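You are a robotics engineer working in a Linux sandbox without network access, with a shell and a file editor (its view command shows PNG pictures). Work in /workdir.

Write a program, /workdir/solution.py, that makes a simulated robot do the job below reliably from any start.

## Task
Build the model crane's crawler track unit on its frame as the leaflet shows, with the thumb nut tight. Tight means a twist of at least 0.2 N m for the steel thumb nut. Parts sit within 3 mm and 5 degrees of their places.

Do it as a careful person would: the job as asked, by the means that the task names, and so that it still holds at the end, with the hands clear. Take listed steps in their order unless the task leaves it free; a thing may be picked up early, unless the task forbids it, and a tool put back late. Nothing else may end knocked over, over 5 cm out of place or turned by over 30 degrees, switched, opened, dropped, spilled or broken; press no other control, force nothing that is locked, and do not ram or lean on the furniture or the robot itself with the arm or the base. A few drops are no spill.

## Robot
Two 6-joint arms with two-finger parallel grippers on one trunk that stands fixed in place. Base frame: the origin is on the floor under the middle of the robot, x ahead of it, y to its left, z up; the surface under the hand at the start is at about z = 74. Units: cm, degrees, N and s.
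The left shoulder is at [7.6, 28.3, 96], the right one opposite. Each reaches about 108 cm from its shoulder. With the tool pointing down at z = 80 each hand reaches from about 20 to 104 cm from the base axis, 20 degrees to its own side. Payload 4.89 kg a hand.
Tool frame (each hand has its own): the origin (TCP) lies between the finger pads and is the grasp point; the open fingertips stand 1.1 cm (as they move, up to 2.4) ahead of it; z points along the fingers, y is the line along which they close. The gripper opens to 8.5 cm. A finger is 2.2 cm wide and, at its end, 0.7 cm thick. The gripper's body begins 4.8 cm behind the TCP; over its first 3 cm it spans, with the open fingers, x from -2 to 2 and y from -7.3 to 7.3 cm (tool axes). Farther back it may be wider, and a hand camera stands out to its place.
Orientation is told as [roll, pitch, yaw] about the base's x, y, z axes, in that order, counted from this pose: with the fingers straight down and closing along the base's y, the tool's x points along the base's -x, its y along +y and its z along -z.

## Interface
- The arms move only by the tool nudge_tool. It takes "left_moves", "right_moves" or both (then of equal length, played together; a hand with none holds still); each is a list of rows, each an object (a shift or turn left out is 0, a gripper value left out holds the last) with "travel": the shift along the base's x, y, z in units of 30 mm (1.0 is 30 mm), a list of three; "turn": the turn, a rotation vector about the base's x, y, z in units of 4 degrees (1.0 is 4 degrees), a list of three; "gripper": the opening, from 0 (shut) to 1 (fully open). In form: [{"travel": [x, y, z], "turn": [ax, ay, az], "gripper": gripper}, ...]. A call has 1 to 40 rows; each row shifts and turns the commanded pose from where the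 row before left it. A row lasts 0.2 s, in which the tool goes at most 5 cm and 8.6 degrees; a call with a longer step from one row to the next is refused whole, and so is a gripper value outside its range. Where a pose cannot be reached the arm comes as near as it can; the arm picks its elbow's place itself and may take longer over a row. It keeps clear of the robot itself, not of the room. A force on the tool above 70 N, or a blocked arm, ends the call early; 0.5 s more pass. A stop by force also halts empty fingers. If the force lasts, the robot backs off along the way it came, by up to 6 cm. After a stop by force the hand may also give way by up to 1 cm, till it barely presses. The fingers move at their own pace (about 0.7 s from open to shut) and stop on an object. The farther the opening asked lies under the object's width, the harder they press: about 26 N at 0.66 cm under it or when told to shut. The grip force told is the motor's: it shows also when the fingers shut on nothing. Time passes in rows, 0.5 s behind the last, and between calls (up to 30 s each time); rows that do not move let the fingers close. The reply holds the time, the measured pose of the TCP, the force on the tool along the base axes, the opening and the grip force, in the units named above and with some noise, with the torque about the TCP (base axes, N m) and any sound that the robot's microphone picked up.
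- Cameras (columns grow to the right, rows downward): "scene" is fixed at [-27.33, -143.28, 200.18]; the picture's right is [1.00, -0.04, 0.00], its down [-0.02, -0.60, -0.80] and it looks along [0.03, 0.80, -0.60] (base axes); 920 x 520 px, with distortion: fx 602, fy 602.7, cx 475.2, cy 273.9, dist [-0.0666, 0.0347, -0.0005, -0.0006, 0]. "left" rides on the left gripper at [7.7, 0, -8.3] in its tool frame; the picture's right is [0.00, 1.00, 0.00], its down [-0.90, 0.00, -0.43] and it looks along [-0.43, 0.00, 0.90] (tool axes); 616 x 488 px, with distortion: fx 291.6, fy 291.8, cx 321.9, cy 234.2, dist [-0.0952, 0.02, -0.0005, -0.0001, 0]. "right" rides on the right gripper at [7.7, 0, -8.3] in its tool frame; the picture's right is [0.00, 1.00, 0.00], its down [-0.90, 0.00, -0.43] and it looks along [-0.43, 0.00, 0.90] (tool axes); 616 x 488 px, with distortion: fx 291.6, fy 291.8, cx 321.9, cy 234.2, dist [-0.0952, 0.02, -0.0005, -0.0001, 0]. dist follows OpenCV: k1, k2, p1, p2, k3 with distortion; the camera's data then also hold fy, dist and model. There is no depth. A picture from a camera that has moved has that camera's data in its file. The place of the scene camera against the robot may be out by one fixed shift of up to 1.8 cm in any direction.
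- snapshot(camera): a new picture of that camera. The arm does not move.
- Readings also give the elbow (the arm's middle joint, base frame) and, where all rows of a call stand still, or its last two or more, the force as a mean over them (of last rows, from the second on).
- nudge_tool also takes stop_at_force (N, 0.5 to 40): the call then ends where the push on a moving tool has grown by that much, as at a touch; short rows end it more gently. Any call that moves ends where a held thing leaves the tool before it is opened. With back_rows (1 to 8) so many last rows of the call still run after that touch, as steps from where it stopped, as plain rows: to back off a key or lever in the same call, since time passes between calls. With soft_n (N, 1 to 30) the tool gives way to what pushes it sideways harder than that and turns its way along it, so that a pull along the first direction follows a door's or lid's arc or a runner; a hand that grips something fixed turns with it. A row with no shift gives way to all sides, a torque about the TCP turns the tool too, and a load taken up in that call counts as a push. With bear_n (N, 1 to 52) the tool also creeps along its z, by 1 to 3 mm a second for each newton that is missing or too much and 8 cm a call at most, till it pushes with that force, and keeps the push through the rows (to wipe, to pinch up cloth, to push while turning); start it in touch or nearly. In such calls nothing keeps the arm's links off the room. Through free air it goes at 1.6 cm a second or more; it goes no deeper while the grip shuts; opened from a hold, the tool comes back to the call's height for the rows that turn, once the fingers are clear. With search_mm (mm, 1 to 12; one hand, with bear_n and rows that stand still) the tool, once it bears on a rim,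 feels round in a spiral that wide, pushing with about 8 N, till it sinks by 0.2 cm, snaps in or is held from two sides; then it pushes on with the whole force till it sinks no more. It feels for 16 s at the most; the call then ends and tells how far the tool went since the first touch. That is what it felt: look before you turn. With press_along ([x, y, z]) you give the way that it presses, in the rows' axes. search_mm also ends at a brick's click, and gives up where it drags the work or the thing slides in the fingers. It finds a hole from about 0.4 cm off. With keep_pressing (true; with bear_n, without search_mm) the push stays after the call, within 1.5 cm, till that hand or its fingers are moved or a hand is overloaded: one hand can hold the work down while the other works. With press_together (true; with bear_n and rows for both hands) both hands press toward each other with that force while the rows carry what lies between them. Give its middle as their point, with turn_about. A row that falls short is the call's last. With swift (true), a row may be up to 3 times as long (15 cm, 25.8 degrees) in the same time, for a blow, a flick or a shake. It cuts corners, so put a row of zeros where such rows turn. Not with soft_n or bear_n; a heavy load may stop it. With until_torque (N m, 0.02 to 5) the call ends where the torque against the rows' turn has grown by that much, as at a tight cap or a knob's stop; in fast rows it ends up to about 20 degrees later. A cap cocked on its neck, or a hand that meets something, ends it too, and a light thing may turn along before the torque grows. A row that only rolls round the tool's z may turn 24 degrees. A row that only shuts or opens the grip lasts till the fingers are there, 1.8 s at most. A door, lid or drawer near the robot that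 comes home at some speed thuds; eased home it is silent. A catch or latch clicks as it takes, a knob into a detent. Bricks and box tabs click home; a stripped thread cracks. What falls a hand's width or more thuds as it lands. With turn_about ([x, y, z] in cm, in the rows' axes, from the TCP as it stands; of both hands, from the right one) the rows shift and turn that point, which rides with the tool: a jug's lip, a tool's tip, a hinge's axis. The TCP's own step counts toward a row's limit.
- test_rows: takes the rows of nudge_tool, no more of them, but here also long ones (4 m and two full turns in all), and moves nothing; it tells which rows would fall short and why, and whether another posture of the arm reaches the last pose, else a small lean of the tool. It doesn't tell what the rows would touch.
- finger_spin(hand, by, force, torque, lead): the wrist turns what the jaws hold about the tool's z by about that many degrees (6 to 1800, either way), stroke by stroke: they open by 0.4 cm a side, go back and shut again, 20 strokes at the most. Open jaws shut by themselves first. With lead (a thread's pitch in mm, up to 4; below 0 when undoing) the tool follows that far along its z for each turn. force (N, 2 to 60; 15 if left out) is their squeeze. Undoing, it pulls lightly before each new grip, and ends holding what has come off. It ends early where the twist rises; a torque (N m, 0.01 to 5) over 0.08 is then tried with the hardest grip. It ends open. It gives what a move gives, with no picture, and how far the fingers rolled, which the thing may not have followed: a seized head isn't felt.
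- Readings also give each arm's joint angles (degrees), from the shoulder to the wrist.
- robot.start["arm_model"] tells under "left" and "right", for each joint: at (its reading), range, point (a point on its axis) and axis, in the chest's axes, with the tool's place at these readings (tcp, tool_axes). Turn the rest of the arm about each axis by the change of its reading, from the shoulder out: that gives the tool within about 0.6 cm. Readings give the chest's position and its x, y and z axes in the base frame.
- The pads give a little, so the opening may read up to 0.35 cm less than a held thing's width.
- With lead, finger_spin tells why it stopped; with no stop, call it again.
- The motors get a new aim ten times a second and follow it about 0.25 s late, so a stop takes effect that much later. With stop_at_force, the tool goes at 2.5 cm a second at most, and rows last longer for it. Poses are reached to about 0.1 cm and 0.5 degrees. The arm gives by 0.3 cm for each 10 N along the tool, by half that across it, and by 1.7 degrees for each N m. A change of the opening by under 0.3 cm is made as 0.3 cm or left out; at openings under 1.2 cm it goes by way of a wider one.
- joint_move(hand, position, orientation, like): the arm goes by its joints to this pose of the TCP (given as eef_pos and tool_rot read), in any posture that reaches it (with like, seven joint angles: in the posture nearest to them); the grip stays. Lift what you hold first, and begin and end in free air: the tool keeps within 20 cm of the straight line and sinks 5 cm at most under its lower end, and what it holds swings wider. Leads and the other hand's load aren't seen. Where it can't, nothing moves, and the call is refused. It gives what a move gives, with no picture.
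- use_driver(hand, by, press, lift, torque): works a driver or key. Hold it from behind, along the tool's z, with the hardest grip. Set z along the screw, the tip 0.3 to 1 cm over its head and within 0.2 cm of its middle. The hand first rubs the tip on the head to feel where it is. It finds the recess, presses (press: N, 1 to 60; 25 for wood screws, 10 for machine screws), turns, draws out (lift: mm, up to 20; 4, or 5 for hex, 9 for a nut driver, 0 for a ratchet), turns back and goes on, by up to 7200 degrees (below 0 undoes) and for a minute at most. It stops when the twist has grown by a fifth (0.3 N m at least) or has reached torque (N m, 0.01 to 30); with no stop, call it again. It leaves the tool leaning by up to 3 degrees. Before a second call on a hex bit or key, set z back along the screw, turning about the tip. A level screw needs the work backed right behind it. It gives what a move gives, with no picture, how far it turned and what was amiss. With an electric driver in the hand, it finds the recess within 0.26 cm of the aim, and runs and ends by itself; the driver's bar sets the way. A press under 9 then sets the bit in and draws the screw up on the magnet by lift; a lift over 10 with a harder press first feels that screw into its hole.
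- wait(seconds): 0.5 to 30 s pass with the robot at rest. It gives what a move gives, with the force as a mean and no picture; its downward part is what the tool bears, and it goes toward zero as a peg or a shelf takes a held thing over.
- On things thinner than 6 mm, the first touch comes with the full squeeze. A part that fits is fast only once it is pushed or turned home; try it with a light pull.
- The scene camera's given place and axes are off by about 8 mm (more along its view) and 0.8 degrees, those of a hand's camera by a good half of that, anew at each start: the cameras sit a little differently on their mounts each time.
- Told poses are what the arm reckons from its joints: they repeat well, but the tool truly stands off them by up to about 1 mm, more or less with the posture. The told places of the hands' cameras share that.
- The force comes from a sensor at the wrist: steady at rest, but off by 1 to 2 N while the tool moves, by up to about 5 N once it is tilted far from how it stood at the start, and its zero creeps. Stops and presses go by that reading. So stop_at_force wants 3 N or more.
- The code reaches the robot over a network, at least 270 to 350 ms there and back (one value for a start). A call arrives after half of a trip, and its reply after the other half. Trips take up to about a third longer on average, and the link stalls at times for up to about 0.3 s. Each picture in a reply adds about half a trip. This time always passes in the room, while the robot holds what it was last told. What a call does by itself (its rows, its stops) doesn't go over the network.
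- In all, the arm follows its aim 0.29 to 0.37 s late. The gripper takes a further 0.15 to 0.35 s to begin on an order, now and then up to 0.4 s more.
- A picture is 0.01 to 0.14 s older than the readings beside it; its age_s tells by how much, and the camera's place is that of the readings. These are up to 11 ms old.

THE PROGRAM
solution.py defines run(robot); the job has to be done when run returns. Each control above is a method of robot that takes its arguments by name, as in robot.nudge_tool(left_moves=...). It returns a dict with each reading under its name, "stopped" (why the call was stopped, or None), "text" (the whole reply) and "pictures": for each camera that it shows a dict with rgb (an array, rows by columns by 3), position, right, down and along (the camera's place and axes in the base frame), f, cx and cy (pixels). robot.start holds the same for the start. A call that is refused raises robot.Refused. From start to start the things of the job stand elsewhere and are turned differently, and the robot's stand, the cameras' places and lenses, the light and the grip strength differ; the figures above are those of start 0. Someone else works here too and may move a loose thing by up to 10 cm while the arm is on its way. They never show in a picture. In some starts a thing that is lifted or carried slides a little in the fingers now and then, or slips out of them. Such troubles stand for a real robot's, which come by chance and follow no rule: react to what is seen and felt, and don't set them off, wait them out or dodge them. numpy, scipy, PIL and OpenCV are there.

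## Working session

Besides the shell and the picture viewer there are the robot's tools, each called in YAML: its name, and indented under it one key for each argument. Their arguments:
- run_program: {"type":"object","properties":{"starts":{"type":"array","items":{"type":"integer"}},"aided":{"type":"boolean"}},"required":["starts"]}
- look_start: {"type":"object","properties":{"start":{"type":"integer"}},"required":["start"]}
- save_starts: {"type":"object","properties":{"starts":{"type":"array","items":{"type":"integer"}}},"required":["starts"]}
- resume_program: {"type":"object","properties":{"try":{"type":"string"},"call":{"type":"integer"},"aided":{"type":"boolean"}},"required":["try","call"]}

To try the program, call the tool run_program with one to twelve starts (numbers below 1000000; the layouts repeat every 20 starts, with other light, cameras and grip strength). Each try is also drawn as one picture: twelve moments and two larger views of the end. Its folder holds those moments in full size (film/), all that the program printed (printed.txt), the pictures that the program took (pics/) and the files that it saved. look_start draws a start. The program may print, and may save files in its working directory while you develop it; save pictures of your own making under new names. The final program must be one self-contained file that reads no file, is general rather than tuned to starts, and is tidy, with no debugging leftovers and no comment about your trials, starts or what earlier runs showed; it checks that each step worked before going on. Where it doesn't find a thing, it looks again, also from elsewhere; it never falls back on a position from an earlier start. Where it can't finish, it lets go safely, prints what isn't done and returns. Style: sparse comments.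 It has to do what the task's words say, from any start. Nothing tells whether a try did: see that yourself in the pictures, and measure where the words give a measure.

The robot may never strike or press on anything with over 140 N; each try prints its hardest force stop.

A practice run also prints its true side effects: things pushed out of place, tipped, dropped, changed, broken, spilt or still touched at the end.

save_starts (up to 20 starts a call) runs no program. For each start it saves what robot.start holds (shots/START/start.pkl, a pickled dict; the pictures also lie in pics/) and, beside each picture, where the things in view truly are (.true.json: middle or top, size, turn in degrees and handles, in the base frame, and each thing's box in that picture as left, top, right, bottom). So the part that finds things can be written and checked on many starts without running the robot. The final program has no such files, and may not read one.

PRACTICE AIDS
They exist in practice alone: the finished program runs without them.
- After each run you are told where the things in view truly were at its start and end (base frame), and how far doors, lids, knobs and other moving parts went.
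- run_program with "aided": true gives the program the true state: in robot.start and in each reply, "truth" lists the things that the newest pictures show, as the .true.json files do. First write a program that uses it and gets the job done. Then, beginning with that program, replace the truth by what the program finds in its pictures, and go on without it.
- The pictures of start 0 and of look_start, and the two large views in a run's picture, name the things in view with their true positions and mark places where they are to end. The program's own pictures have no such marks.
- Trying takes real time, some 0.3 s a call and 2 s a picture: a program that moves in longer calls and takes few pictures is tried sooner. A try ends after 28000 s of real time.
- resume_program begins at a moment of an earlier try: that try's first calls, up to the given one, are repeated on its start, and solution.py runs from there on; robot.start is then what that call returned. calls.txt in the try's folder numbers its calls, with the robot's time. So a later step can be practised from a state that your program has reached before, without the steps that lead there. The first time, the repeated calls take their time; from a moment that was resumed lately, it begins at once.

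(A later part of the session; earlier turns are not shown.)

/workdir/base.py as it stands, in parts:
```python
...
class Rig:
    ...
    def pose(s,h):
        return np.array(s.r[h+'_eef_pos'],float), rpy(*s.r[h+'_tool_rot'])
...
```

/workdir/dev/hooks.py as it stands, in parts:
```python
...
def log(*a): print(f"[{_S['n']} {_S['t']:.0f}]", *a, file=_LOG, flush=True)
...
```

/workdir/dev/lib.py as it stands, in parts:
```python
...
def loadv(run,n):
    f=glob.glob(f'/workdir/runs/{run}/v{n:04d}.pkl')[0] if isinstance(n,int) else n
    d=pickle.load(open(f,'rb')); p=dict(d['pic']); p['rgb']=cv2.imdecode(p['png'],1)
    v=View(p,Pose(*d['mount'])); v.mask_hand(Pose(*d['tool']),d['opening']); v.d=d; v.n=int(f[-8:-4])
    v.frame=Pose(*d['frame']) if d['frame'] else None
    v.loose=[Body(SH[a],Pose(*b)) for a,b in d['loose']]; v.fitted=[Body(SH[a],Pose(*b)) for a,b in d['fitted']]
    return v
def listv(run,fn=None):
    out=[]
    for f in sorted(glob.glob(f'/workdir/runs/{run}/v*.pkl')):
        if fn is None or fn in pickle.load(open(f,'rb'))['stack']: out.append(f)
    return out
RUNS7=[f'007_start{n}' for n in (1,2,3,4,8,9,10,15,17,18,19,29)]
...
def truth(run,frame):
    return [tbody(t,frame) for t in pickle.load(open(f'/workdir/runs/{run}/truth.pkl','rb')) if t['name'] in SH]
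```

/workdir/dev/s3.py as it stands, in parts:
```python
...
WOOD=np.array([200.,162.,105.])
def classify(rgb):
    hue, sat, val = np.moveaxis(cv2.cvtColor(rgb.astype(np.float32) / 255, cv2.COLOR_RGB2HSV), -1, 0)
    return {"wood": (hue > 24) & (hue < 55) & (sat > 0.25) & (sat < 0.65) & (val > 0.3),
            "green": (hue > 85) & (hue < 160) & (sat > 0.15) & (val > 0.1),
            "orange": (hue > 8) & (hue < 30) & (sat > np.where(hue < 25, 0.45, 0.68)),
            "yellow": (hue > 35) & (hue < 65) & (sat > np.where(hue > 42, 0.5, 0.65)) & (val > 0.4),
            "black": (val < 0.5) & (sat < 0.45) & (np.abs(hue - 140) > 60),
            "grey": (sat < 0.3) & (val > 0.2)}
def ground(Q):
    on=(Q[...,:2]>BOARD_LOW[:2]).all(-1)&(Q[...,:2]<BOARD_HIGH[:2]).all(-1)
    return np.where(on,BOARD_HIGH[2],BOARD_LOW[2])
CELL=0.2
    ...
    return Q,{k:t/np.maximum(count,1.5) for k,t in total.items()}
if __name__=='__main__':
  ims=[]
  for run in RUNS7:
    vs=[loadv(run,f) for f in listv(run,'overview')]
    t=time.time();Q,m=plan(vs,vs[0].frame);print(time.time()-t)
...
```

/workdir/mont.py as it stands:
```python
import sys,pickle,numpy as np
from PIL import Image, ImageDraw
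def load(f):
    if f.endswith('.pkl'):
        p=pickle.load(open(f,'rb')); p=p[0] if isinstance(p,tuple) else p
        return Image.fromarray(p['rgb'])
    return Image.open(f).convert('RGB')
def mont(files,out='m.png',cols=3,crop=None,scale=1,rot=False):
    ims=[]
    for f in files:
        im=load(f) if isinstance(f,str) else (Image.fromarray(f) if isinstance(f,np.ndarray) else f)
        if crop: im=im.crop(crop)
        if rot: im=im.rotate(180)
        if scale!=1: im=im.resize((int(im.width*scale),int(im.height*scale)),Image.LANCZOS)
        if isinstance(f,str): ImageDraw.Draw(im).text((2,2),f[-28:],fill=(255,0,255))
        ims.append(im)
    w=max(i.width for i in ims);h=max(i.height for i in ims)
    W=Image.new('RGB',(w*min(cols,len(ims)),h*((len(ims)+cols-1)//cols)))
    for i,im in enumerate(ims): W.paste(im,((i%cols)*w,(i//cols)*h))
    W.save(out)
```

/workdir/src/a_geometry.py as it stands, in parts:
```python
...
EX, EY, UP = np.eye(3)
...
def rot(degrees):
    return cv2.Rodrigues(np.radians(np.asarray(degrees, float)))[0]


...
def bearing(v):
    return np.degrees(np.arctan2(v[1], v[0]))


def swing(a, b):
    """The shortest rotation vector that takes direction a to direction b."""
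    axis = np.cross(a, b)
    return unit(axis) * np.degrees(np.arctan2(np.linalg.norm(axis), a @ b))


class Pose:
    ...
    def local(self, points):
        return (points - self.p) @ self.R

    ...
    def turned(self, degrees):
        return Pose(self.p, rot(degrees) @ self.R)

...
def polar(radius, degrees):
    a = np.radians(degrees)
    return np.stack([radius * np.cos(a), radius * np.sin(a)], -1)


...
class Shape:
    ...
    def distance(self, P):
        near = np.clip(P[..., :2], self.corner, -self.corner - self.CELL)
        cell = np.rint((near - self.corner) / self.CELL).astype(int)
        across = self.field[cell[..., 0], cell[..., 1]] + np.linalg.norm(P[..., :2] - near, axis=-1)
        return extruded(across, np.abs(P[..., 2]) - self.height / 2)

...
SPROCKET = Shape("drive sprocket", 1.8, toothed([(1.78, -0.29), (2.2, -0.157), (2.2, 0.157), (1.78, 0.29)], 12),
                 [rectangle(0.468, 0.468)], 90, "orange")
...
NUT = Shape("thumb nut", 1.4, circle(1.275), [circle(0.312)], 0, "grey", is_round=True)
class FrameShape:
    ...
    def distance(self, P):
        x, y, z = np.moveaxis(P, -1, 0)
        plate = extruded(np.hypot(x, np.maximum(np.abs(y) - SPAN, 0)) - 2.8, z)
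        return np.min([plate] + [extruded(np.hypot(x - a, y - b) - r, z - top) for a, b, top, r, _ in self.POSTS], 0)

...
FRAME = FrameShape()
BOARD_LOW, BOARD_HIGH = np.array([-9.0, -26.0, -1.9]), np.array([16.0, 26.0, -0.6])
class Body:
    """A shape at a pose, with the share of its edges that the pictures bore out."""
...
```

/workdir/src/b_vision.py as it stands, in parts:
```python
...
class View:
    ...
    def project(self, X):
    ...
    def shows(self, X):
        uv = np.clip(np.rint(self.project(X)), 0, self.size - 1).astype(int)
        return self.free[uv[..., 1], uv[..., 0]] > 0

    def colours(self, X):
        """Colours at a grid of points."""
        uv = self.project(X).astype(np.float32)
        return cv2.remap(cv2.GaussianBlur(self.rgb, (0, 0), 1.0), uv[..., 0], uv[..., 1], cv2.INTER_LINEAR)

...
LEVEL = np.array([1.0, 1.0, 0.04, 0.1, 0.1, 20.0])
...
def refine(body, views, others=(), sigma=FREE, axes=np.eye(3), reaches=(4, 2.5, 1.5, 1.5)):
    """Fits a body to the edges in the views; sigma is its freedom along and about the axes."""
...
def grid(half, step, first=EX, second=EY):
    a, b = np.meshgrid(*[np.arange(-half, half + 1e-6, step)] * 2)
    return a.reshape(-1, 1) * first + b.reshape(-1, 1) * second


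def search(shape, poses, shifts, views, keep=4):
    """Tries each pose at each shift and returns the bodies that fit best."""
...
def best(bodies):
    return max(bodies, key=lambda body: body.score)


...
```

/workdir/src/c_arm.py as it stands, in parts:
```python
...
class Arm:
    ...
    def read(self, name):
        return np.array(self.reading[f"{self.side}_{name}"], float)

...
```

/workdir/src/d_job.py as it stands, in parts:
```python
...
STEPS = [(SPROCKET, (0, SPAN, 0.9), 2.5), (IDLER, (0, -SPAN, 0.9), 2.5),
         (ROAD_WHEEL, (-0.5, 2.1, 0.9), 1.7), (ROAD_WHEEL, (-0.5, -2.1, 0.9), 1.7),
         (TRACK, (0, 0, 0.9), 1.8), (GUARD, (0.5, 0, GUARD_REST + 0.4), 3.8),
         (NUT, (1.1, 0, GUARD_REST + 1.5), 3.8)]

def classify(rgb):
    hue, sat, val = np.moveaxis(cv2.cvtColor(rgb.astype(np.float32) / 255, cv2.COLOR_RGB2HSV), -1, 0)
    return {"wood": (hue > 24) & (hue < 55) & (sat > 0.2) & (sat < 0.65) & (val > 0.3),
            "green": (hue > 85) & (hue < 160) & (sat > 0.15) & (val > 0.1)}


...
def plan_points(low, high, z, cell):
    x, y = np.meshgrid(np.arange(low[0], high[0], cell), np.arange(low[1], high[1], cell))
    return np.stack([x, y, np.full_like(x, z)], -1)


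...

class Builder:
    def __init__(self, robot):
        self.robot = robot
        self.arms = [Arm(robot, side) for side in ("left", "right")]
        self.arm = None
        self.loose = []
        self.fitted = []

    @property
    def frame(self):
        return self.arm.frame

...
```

View /workdir/m.png

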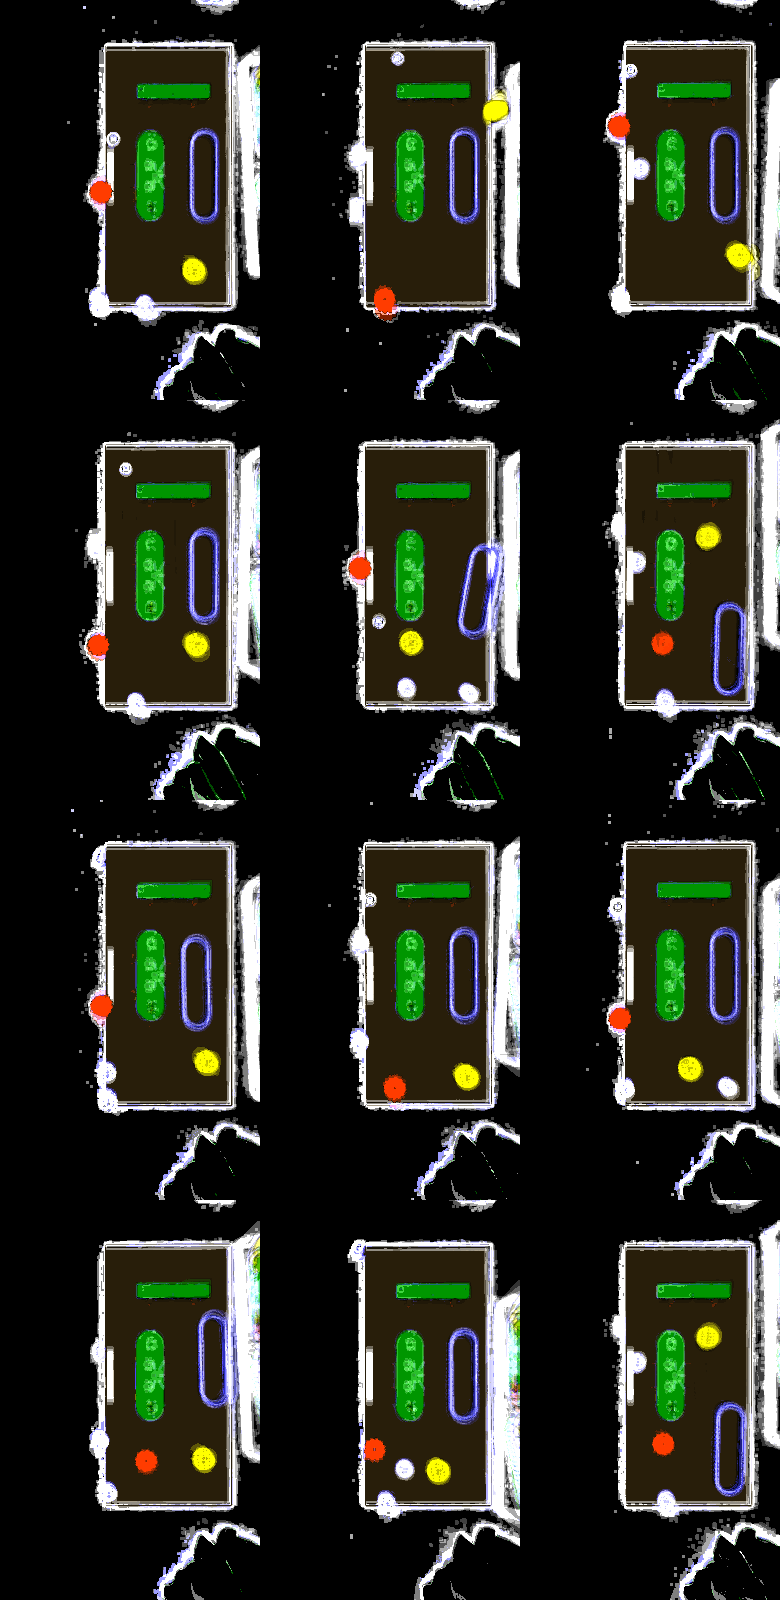

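```bash
cd /workdir/dev && cat > s4.py <<'EOF'
from s3 import *
def plan(views,frame):
    Q=plan_points((-30,-45),(22,45),0,CELL); Q[...,2]=ground(Q)+0.9
    P=frame(Q); total={}; count=np.zeros(Q.shape[:2])
    for v in views:
        shown=v.shows(P); rgb=v.colours(P)
        wood=classify(rgb)['wood']&shown
        if wood.sum()>500: rgb=rgb*WOOD/np.median(rgb[wood],0)
        m=classify(rgb)
        uv=v.project(P).astype(np.float32)
        e=np.array([cv2.remap(r.astype(np.float32),uv[...,0],uv[...,1],cv2.INTER_LINEAR) for r in v.response])
        b=np.array([cv2.GaussianBlur(x*x*m['grey'],(0,0),0.6/CELL) for x in e])
        cross=np.minimum(b[:4],b[4:]).sum(0)
        m['grey']=m['grey']*np.minimum(1,cross*3); m['black']&=e.max(0)>0.3
        for k in m: total[k]=total.get(k,0)+(m[k]*shown)*1.0
        count+=shown
    return Q,{k:t/np.maximum(count,1.5) for k,t in total.items()}
if __name__=='__main__':
  ims=[]
  for run in RUNS7:
    vs=[loadv(run,f) for f in listv(run,'overview')]
    fr=vs[0].frame
    Q,m=plan(vs,fr)
    g=m['grey']*(Q[...,0]<17.5)*(FRAME.distance(Q*(1,1,0))>0)
    s=cv2.GaussianBlur(g,(0,0),0.8/CELL)
    pk=(s==cv2.dilate(s,np.ones((11,11))))&(s>0.03)
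    o=np.argsort(-s[pk]); pts=Q[pk][o]; sc=s[pk][o]
    out=[]
    for b in truth(run,fr):
        if b.shape.colour=='grey':
            d=np.linalg.norm((pts-fr.local(b.pose.p))[:,:2],axis=1); k=d.argmin()
            out.append(f"{b.shape.name[:4]} t{b.pose.tilt:.0f} rank{k} s{sc[k]:.2f} d{d[k]:.2f}")
    print(run,len(pts),' | '.join(out))
    ims.append(np.repeat(np.clip(m['grey']*255,0,255).astype(np.uint8)[50:,:,None],3,2))
  mont(ims,'/workdir/m.png',cols=6)
EOF
python3 s4.py
```

```text
007_start1 22 road t0 rank1 s0.61 d1.37 | road t38 rank0 s0.77 d0.67 | thum t0 rank4 s0.32 d0.31
007_start2 19 road t90 rank1 s0.61 d0.34 | road t35 rank0 s0.77 d0.14 | thum t0 rank3 s0.23 d0.29
007_start3 16 road t44 rank1 s0.69 d0.53 | road t0 rank0 s0.79 d0.70 | thum t0 rank2 s0.32 d0.28
007_start4 22 road t90 rank0 s0.67 d0.25 | road t0 rank1 s0.64 d1.05 | thum t0 rank3 s0.27 d0.20
007_start8 18 road t0 rank0 s0.77 d0.79 | road t0 rank1 s0.62 d0.53 | thum t0 rank4 s0.24 d0.14
007_start9 17 road t0 rank0 s0.71 d0.14 | road t0 rank1 s0.69 d0.89 | thum t90 rank2 s0.60 d0.17
007_start10 21 road t0 rank0 s0.65 d0.39 | road t0 rank1 s0.57 d0.12 | thum t44 rank4 s0.33 d0.36
007_start15 18 road t42 rank1 s0.69 d0.48 | road t36 rank0 s0.72 d0.48 | thum t0 rank3 s0.33 d0.34
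007_start17 20 road t0 rank1 s0.67 d0.72 | road t0 rank0 s0.78 d0.76 | thum t0 rank3 s0.40 d0.33
007_start18 18 road t38 rank0 s0.71 d0.53 | road t0 rank1 s0.64 d0.40 | thum t52 rank2 s0.51 d0.10
007_start19 19 road t0 rank1 s0.63 d0.37 | road t0 rank0 s0.69 d1.02 | thum t33 rank4 s0.26 d0.75
007_start29 18 road t0 rank0 s0.72 d0.31 | road t0 rank1 s0.66 d0.79 | thum t90 rank2 s0.59 d0.47
```

View /workdir/m.png

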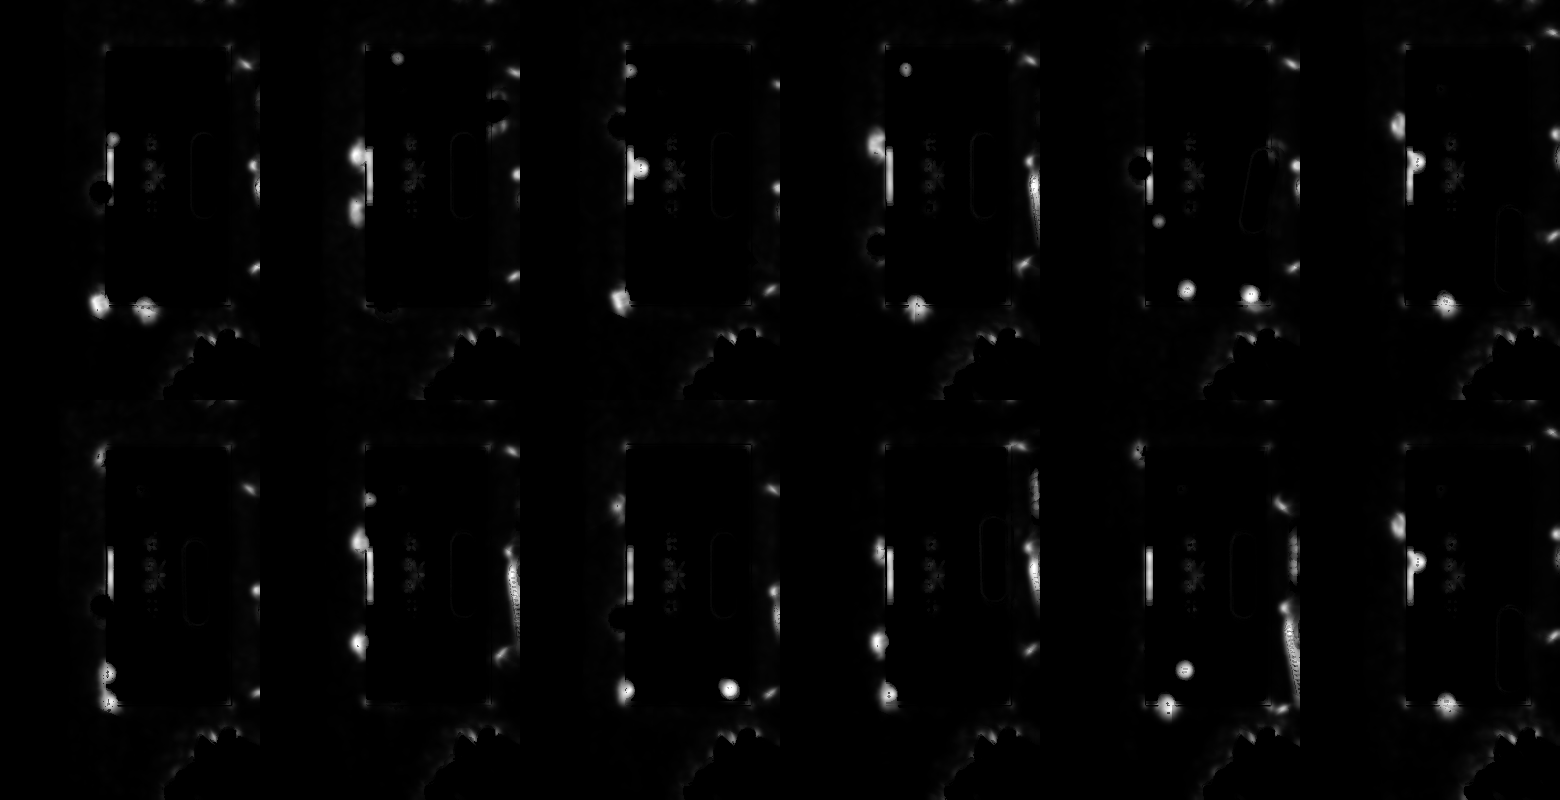

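```bash
cd /workdir && python3 - <<'EOF'
s=open('src/d_job.py').read()
a=s.index('def classify'); b=s.index('class Builder')
open('src/d_job.py','w').write(s[:a]+s[b:])
EOF
cat > src/bb_finding.py <<'EOF'

# ---------------------------------------------------------------- finding things

WOOD = np.array([200.0, 162.0, 105.0])
PLAN_CELL = 0.2
SURE, LIKELY = 0.72, 0.55


def classify(rgb):
    hue, sat, val = np.moveaxis(cv2.cvtColor(rgb.astype(np.float32) / 255, cv2.COLOR_RGB2HSV), -1, 0)
    return {"wood": (hue > 24) & (hue < 55) & (sat > 0.2) & (sat < 0.65) & (val > 0.3),
            "green": (hue > 85) & (hue < 160) & (sat > 0.15) & (val > 0.1),
            "orange": (hue > 8) & (hue < 30) & (sat > np.where(hue < 25, 0.45, 0.68)),
            "yellow": (hue > 35) & (hue < 65) & (sat > np.where(hue > 42, 0.5, 0.65)) & (val > 0.4),
            "black": (val < 0.5) & (sat < 0.45) & (np.abs(hue - 140) > 60),
            "grey": (sat < 0.3) & (val > 0.15)}


def plan_points(low, high, z, cell=PLAN_CELL):
    x, y = np.meshgrid(np.arange(low[0], high[0], cell), np.arange(low[1], high[1], cell))
    return np.stack([x, y, np.full_like(x, z)], -1)


def spot_frame(view, height):
    low = np.array([15.0, -70.0])
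    P = plan_points(low, (115, 70), height)
    shown, masks = view.shows(P), classify(view.colours(P))
    found = []
    green = (masks["green"] & shown).astype(np.uint8)
    for outline in cv2.findContours(green, cv2.RETR_EXTERNAL, cv2.CHAIN_APPROX_NONE)[0]:
        middle, size, angle = cv2.minAreaRect(outline)
        width, length = np.sort(size) * PLAN_CELL
        around = cv2.drawContours(np.zeros_like(green), [outline], 0, 1, 20) > 0
        if 15.5 < length < 21.5 and 4.5 < width < 8 and masks["wood"][around].mean() > 0.25:
            yaw = angle + (90 if size[0] > size[1] else 0)
            poses = [Pose([*(low + PLAN_CELL * np.array(middle)), height + z], rot(UP * (yaw + a)))
                     for z in np.arange(-3, 3.1, 0.4) for a in (-2, -1, 0, 1, 2)]
            rough = search(FRAME, poses, grid(2.0, 0.12), [view], 1)[0].pose
            sides = [Body(FRAME, rough.turned(UP * a)) for a in (0, 180)]
            found += [refine(side, [view], sigma=np.array([1, 1, 1, 0.1, 0.1, 3])) for side in sides]
    return best(found) if found and best(found).score > 0.5 else None


class Plan:
    """A map round the frame of where the views agree on each colour."""

    def __init__(self, views, frame):
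        Q = plan_points((-32, -42), (BOARD_HIGH[0] + 3, 42), 0)
        on_board = ((Q > BOARD_LOW) & (Q < BOARD_HIGH))[..., :2].all(-1)
        Q[..., 2] = np.where(on_board, BOARD_HIGH[2], BOARD_LOW[2]) + 0.9
        self.frame, self.points = frame, frame(Q)
        shown = [view.shows(self.points) for view in views]
        masks = [self.masks(view, area) for view, area in zip(views, shown)]
        count = np.maximum(np.sum(shown, 0), 1.5)
        self.share = {colour: sum(m[colour] * s * 1.0 for m, s in zip(masks, shown)) / count for colour in masks[0]}

    def masks(self, view, shown):
        rgb = view.colours(self.points)
        wood = classify(rgb)["wood"] & shown
        masks = classify(rgb * WOOD / np.median(rgb[wood], 0) if wood.sum() > 500 else rgb)
        uv = view.project(self.points).astype(np.float32)
        edges = np.array([cv2.remap(r, uv[..., 0], uv[..., 1], cv2.INTER_LINEAR) for r in view.response])
        # The table is grey as well, so grey counts only where edges run both ways.
        near = np.array([cv2.GaussianBlur(e * e * masks["grey"], (0, 0), 0.6 / PLAN_CELL) for e in edges])
        masks["grey"] = masks["grey"] * np.minimum(1, 3 * np.minimum(*np.split(near, 2)).sum(0))
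        masks["black"] &= edges.max(0) > 0.3
        return masks

    def guesses(self, shape, known, count):
        """Poses at which the shape's colour fills its footprint, likeliest first."""
        free = np.all([body.distance(self.points) > 0.5 for body in known], 0)
        share = (self.share[shape.colour] * free).astype(np.float32)
        patch = plan_points([-shape.radius] * 2, [shape.radius + PLAN_CELL] * 2, 0)
        turns = np.arange(0, 180 if shape.is_long else 1, 4)
        prints = [(shape.distance(patch @ rot(UP * a)) < 0.1).astype(np.float32) for a in turns]
        fills = np.array([cv2.filter2D(share, -1, p / p.sum(), borderType=cv2.BORDER_CONSTANT) for p in prints])
        for _ in range(count):
            k, row, column = np.unravel_index(fills.argmax(), fills.shape)
            if fills[k, row, column] < 0.1:
                return
            point = self.points[row, column]
            yield Pose(point, self.frame.R @ rot(UP * turns[k]))
            fills[:, np.linalg.norm(self.points - point, axis=-1) < 2.2] = 0


def climb(body, views):
    """Turns and shifts a roughly placed body for as long as it fits better."""
    shifts = np.vstack([grid(0.24, 0.08) + UP * z for z in np.arange(-0.3, 0.31, 0.1)])
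    turns = np.vstack([np.zeros(3), np.eye(3), -np.eye(3)]) / (*body.shape.half[::-1], body.shape.radius)
    for step in (0.4, 0.2, 0.1):
        for _ in range(5):
            poses = [body.pose @ Pose(R=rot(np.degrees(step * turn))) for turn in turns]
            last, body = body, search(body.shape, poses, shifts, views, 1)[0]
            if body.score < last.score + 0.003:
                break
    return body


def respin(body, views):
    """Finds how far a body is turned about its own axis."""
    shape = body.shape
    spins = range(0, max(shape.period, 1), 180 if shape.is_long else 3)
    return search(shape, [body.pose @ Pose(R=rot(UP * a)) for a in spins], grid(0.06, 0.03), views, 1)[0]


def fit(shape, guess, views, frame, others, reach=1.5):
    """Finds how a part lies near the guess: as guessed, flat, leaning or on its rim."""
    def resting(turns, levels):
        middle = frame.local(guess.p)[:2]
        return [frame @ Pose([*middle, z - (shape.hull @ R[2]).min()], R) for R in turns for z in levels]

    def polish(body):
        body = refine(respin(climb(body, views), views), views, others)
        if body.pose.tilt < 4:
            level = body.pose.turned(swing(body.pose.R[:, 2], frame.R[:, 2] * np.sign(body.pose.R[2, 2])))
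            level = refine(Body(shape, level), views, others, LEVEL, reaches=(2, 1.5))
            return level if level.score > body.score - 0.04 else body
        return body

    spin = bearing(frame.R.T @ guess.R[:, 0])
    spins = spin + np.arange(-6, 7, 2) if shape.is_long else np.arange(0, min(shape.period, 60) + 1, 7.5)
    stages = [([guess], 1), (resting([rot(UP * a) for a in spins], (BOARD_LOW[2], BOARD_HIGH[2], 0)), 1)]
    if not shape.is_long:
        turns = [rot(np.r_[polar(tilt, way), 0]) @ rot(UP * a) for tilt in (20, 33, 46, 62, 90)
                 for way in range(0, 360, 10 if tilt == 90 else 30) for a in ((0, 10, 20) if shape is SPROCKET else (0,))]
        stages.append((resting(turns, (BOARD_LOW[2], BOARD_HIGH[2])), 5))
    found = []
    for poses, keep in stages:
        found += [polish(body) for body in search(shape, poses, grid(reach, 0.1), views, keep)]
        if best(found).score > SURE:
            break
    return best(found)


def nearest_views(views, point, count=3):
    around = point + grid(1.0, 1.0)
    showing = [view for view in views if view.shows(around).mean() > 0.6]
    return sorted(showing, key=lambda view: np.linalg.norm(view.camera.p - point))[:count]


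def find_parts(shapes, views, frame, known):
    plan, found = Plan(views, frame), []
    for shape in sorted(shapes, key=lambda shape: -shape.radius):
        tried = []
        for guess in plan.guesses(shape, known + found, 8 if shape.colour == "grey" else 3):
            near = nearest_views(views, guess.p)
            if near:
                tried.append(fit(shape, guess, near, frame, known + found))
                if tried[-1].score > SURE:
                    break
        if tried and best(tried).score > LIKELY:
            found.append(best(tried))
    return found

EOF
cd dev; cat > s5.py <<'EOF'
import lib
from lib import *
_fit=lib.fit
def fit2(shape,guess,views,frame,others,**k):
    t=time.time(); b=_fit(shape,guess,views,frame,others,**k)
    tb=min(T,key=lambda x:np.linalg.norm(x.pose.p-b.pose.p)+(x.shape is not shape)*100)
    d=b.pose.p-tb.pose.p
    ok=np.linalg.norm(d)<0.35 and abs(b.pose.tilt-tb.pose.tilt)<6
    print(f" {'ok ' if ok else 'BAD' if np.linalg.norm(guess.p-tb.pose.p)<2 else 'neg'} {shape.name[:5]} s{b.score:.2f} t{b.pose.tilt:.0f}/{tb.pose.tilt:.0f} v{len(views)} {time.time()-t:.0f}s",'' if ok else frame.local(b.pose.p).round(1),end=';')
    return b
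lib.fit=fit2
for run in (sys.argv[1:] or RUNS7):
    vs=[loadv(run,f) for f in listv(run,'overview')]
    fr=vs[0].frame; T=truth(run,fr)
    print(run[4:],end=':')
    F=find_parts([s[0] for s in STEPS],vs,fr,[Body(FRAME,fr)])
    print(len(F),flush=True)
EOF
time python3 s5.py
```

```text
start1: ok  crawl s0.75 t1/0 v3 1s ; ok  guard s0.88 t0/0 v3 0s ; ok  drive s0.79 t31/31 v3 0s ; ok  idler s0.92 t0/0 v3 1s ; ok  road  s0.81 t37/38 v2 0s ; ok  road  s0.85 t0/0 v3 0s ; neg thumb s0.48 t17/0 v3 2s [-1.1 26.2  0.6]; neg thumb s0.81 t85/0 v3 2s [-7.9 -1.9 -1.3];7
start2: ok  crawl s0.71 t1/0 v3 1s ; ok  crawl s0.67 t1/0 v3 1s ; ok  crawl s0.69 t1/0 v3 1s ; ok  guard s0.85 t0/0 v3 0s ; ok  drive s0.84 t0/0 v2 0s ; ok  idler s0.93 t29/30 v3 0s ; ok  road  s0.74 t34/35 v3 0s ; BAD road  s0.66 t88/90 v3 3s [-9.8  6.5  0. ]; neg road  s0.82 t85/35 v3 3s [-8.1  0.3 -1.9]; neg thumb s0.59 t87/0 v3 2s [-9.7  5.   0.1]; neg thumb s0.58 t87/0 v3 2s [-9.7  6.7 -0.1]; neg thumb s0.87 t83/0 v3 2s [-7.9  0.3 -2. ];7
start3: ok  crawl s0.71 t1/0 v3 1s ; ok  crawl s0.67 t1/0 v3 1s ; ok  crawl s0.72 t1/0 v3 1s ; ok  guard s0.97 t0/0 v3 0s ; ok  drive s0.84 t26/26 v3 0s ; ok  idler s0.97 t0/0 v3 0s ; ok  road  s0.90 t0/0 v3 0s ; ok  road  s0.81 t44/44 v2 2s ; neg thumb s0.78 t87/0 v3 2s [-8.2  2.7  0.8];7
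start4: ok  crawl s0.63 t1/0 v3 1s ; ok  crawl s0.63 t1/0 v3 1s ; ok  crawl s0.63 t1/0 v3 1s ; ok  guard s0.95 t0/0 v3 0s ; ok  drive s0.73 t25/25 v2 3s ; ok  idler s0.90 t0/0 v3 0s ; BAD road  s0.42 t86/90 v3 2s [-9.8 -5.9 -0.9]; ok  road  s0.80 t0/0 v3 1s ; BAD road  s0.42 t86/90 v3 2s [-9.8 -5.9 -0.9]; neg road  s0.68 t86/90 v3 2s [-8.1 -2.8 -2.2]; ok  road  s0.84 t0/0 v3 3s ; neg thumb s0.65 t90/0 v3 2s [-9.6 -6.  -1.7]; neg thumb s0.46 t15/0 v3 2s [-2.8 25.8  0.6]; neg thumb s0.55 t84/0 v3 2s [-8.1 -3.9 -0.8]; neg thumb s0.51 t87/0 v3 2s [-9.4 -3.1 -2. ]; neg thumb s0.55 t90/0 v3 2s [-9.6 -7.3  0.5]; neg thumb s0.53 t88/0 v3 2s [-8.2  3.6 -0.2]; neg thumb s0.60 t85/0 v3 2s [-7.9 -0.8 -2.1]; neg thumb s0.60 t86/0 v3 2s [-8.   4.1 -0.7];7
start8: ok  crawl s0.63 t1/0 v3 1s ; ok  crawl s0.63 t1/0 v3 1s ; ok  crawl s0.72 t1/0 v3 1s ; ok  guard s0.94 t0/0 v3 0s ; BAD drive s0.71 t85/30 v3 3s [-8.2 -2.3 -2.1]; BAD drive s0.71 t86/30 v3 4s [-8.  -2.9 -3.5]; BAD drive s0.89 t84/30 v3 4s [-6.2 -0.7 -3.5]; ok  idler s0.75 t0/0 v3 1s ; ok  road  s0.85 t0/0 v3 0s ; ok  road  s0.73 t4/0 v3 4s ; neg thumb s0.55 t83/0 v3 2s [-8.1  3.6 -0.2]; neg thumb s0.83 t72/0 v3 2s [11.9 25.1 -0.3];7
start9: ok  crawl s0.63 t0/0 v3 1s ; ok  crawl s0.63 t0/0 v3 1s ; ok  crawl s0.63 t0/0 v3 1s ; ok  guard s0.88 t0/0 v3 0s ; ok  drive s0.70 t0/0 v3 5s ; ok  drive s0.70 t0/0 v3 4s ; ok  drive s0.70 t0/0 v3 4s ; ok  idler s0.91 t0/0 v3 0s ; ok  road  s0.78 t0/0 v3 0s ; ok  road  s0.78 t0/0 v3 0s ; BAD thumb s0.47 t88/90 v3 2s [-9.7 -8.2  0.2]; neg thumb s0.68 t85/90 v3 2s [-7.9  2.8 -1.8]; neg thumb s0.57 t84/90 v3 2s [-8.2  2.7  0.1]; neg thumb s0.43 t35/90 v3 2s [-10.2 -10.1  -1.8]; neg thumb s0.42 t14/90 v3 2s [-1.1 25.3  0.4]; neg thumb s0.66 t87/90 v2 1s [ -9.8 -13.    1.7]; BAD thumb s0.43 t51/90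 v3 2s [-10.2 -10.   -1.5]; neg thumb s0.51 t46/90 v2 1s [12.7 31.8  0.1];7
start10: ok  crawl s0.78 t1/0 v3 0s ; ok  guard s0.86 t0/0 v3 0s ; BAD drive s0.71 t85/33 v3 4s [-8.2  2.7  0.4]; BAD drive s0.82 t86/33 v3 4s [-7.7  2.9 -5.2]; ok  idler s0.93 t0/0 v3 0s ; ok  road  s0.79 t0/0 v2 0s ; ok  road  s0.80 t0/0 v2 0s ; neg thumb s0.69 t85/44 v3 2s [-8.1 -1.   1.3]; ok  thumb s0.59 t47/44 v2 1s ; neg thumb s0.67 t88/44 v3 2s [-8.1 -0.7  1.4]; neg thumb s0.68 t85/44 v3 2s [-8.1  1.1  1.1]; neg thumb s0.52 t37/44 v2 1s [-8.8 20.3 -0. ]; neg thumb s0.53 t46/44 v2 1s [13.  31.6  0.3]; neg thumb s0.69 t85/44 v3 2s [-8.1 -1.   1.3]; neg thumb s0.29 t20/44 v2 1s [-7.5 25.2 -0.6];7
start15: ok  crawl s0.68 t1/0 v3 1s ; ok  crawl s0.76 t1/0 v3 0s ; ok  guard s0.89 t0/0 v3 0s ; ok  drive s0.91 t0/0 v2 0s ; ok  idler s0.96 t0/0 v3 0s ; ok  road  s0.80 t42/42 v3 1s ; ok  road  s0.81 t36/36 v2 0s ; neg thumb s0.67 t85/0 v3 2s [-8.  -1.6 -0.7]; neg thumb s0.81 t85/0 v3 2s [-7.9 -0.2 -2.3];7
start17: ok  crawl s0.58 t1/0 v3 1s ; ok  crawl s0.58 t1/0 v3 1s ; ok  crawl s0.55 t1/0 v3 1s ; ok  guard s0.92 t0/0 v3 0s ; ok  drive s0.78 t30/29 v3 0s ; ok  idler s0.92 t0/0 v3 0s ; ok  road  s0.92 t0/0 v3 0s ; ok  road  s0.75 t0/0 v2 1s ; ok  thumb s0.76 t0/0 v2 0s ;7
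start18: ok  crawl s0.78 t1/0 v3 1s ; ok  guard s0.92 t0/0 v3 0s ; ok  drive s0.87 t0/0 v3 0s ; ok  idler s0.99 t0/0 v3 0s ; ok  road  s0.85 t39/38 v2 2s ; ok  road  s0.79 t0/0 v2 0s ; BAD thumb s0.80 t86/52 v3 2s [-7.9 -3.3 -1.8];7
start19: ok  crawl s0.77 t1/0 v3 1s ; ok  guard s0.93 t0/0 v3 0s ; ok  drive s0.87 t0/0 v2 0s ; ok  idler s0.91 t0/0 v3 0s ; ok  road  s0.87 t0/0 v2 1s ; ok  road  s0.90 t0/0 v3 0s ; neg thumb s0.72 t83/33 v3 2s [-8.3 -2.5  0.8]; neg thumb s0.85 t84/33 v3 2s [-8.4  1.7  1.9];7
start29: ok  crawl s0.77 t1/0 v3 0s ; ok  guard s0.86 t0/0 v3 0s ; ok  drive s0.87 t0/0 v3 0s ; ok  idler s0.83 t0/0 v3 0s ; ok  road  s0.81 t0/0 v3 0s ; ok  road  s0.86 t0/0 v3 0s ; BAD thumb s0.53 t90/90 v3 2s [-10.3  -9.1   0.5]; neg thumb s0.60 t87/90 v3 2s [-8.2  2.7  0.7]; BAD thumb s0.49 t89/90 v3 2s [-10.3  -9.9  -1.2]; neg thumb s0.58 t84/90 v3 2s [-7.9  3.2 -0.9]; neg thumb s0.27 t73/90 v3 2s [-0.7 26.2 -0.2]; neg thumb s0.54 t90/90 v3 2s [-10.3  -9.1   0.5]; neg thumb s0.52 t46/90 v2 2s [13.5 32.4 -0.4]; neg thumb s0.48 t87/90 v3 2s [-8.3 -5.6  1.3];7
real	3m39.279s
user	3m39.056s
sys	0m0.781s
```

```bash
cd /workdir/dev && cat >> lib.py <<'EOF'
import re
def closes(run):
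    out=[]
    for l in open(f'/workdir/runs/{run}/log.txt'):
        if 'CLOSE' in l:
            vs=[loadv(run,int(n)) for n in re.findall(r'view(\d+)',l)]
            p=np.array(re.search(r'CLOSE [a-z ]+\[([^\]]*)\]',l).group(1).split(),float)
            out.append((min(truth(run,vs[0].frame),key=lambda b:np.linalg.norm(b.pose.p-p)),vs))
    return out
def crop(v,p,half=45,size=220):
    u=np.rint(v.project(p)).astype(int); im=cv2.copyMakeBorder(v.rgb,half,half,half,half,0)
    u=np.clip(u,0,v.size-1)
    return cv2.resize(im[u[1]:u[1]+2*half,u[0]:u[0]+2*half],(size,size),interpolation=cv2.INTER_CUBIC)
EOF
cat > s6.py <<'EOF'
from lib import *
ims=[]
for run in ('007_start2','007_start4','007_start9','007_start29','007_start10'):
    ov=[loadv(run,f) for f in listv(run,'overview')]
    for b,vs in closes(run):
        if b.pose.tilt>80 or (b.shape is NUT and b.pose.tilt>20):
            row=[crop(v,b.pose.p,30) for v in nearest_views(ov,b.pose.p)]
            row+=[row[0]*0]*(3-len(row))+[crop(v,b.pose.p) for v in vs]
            ims+=row+[row[0]*0]*(7-len(row))
mont(ims,'/workdir/m.png',cols=7)
EOF
python3 s6.py
```

```text
(no output)
```

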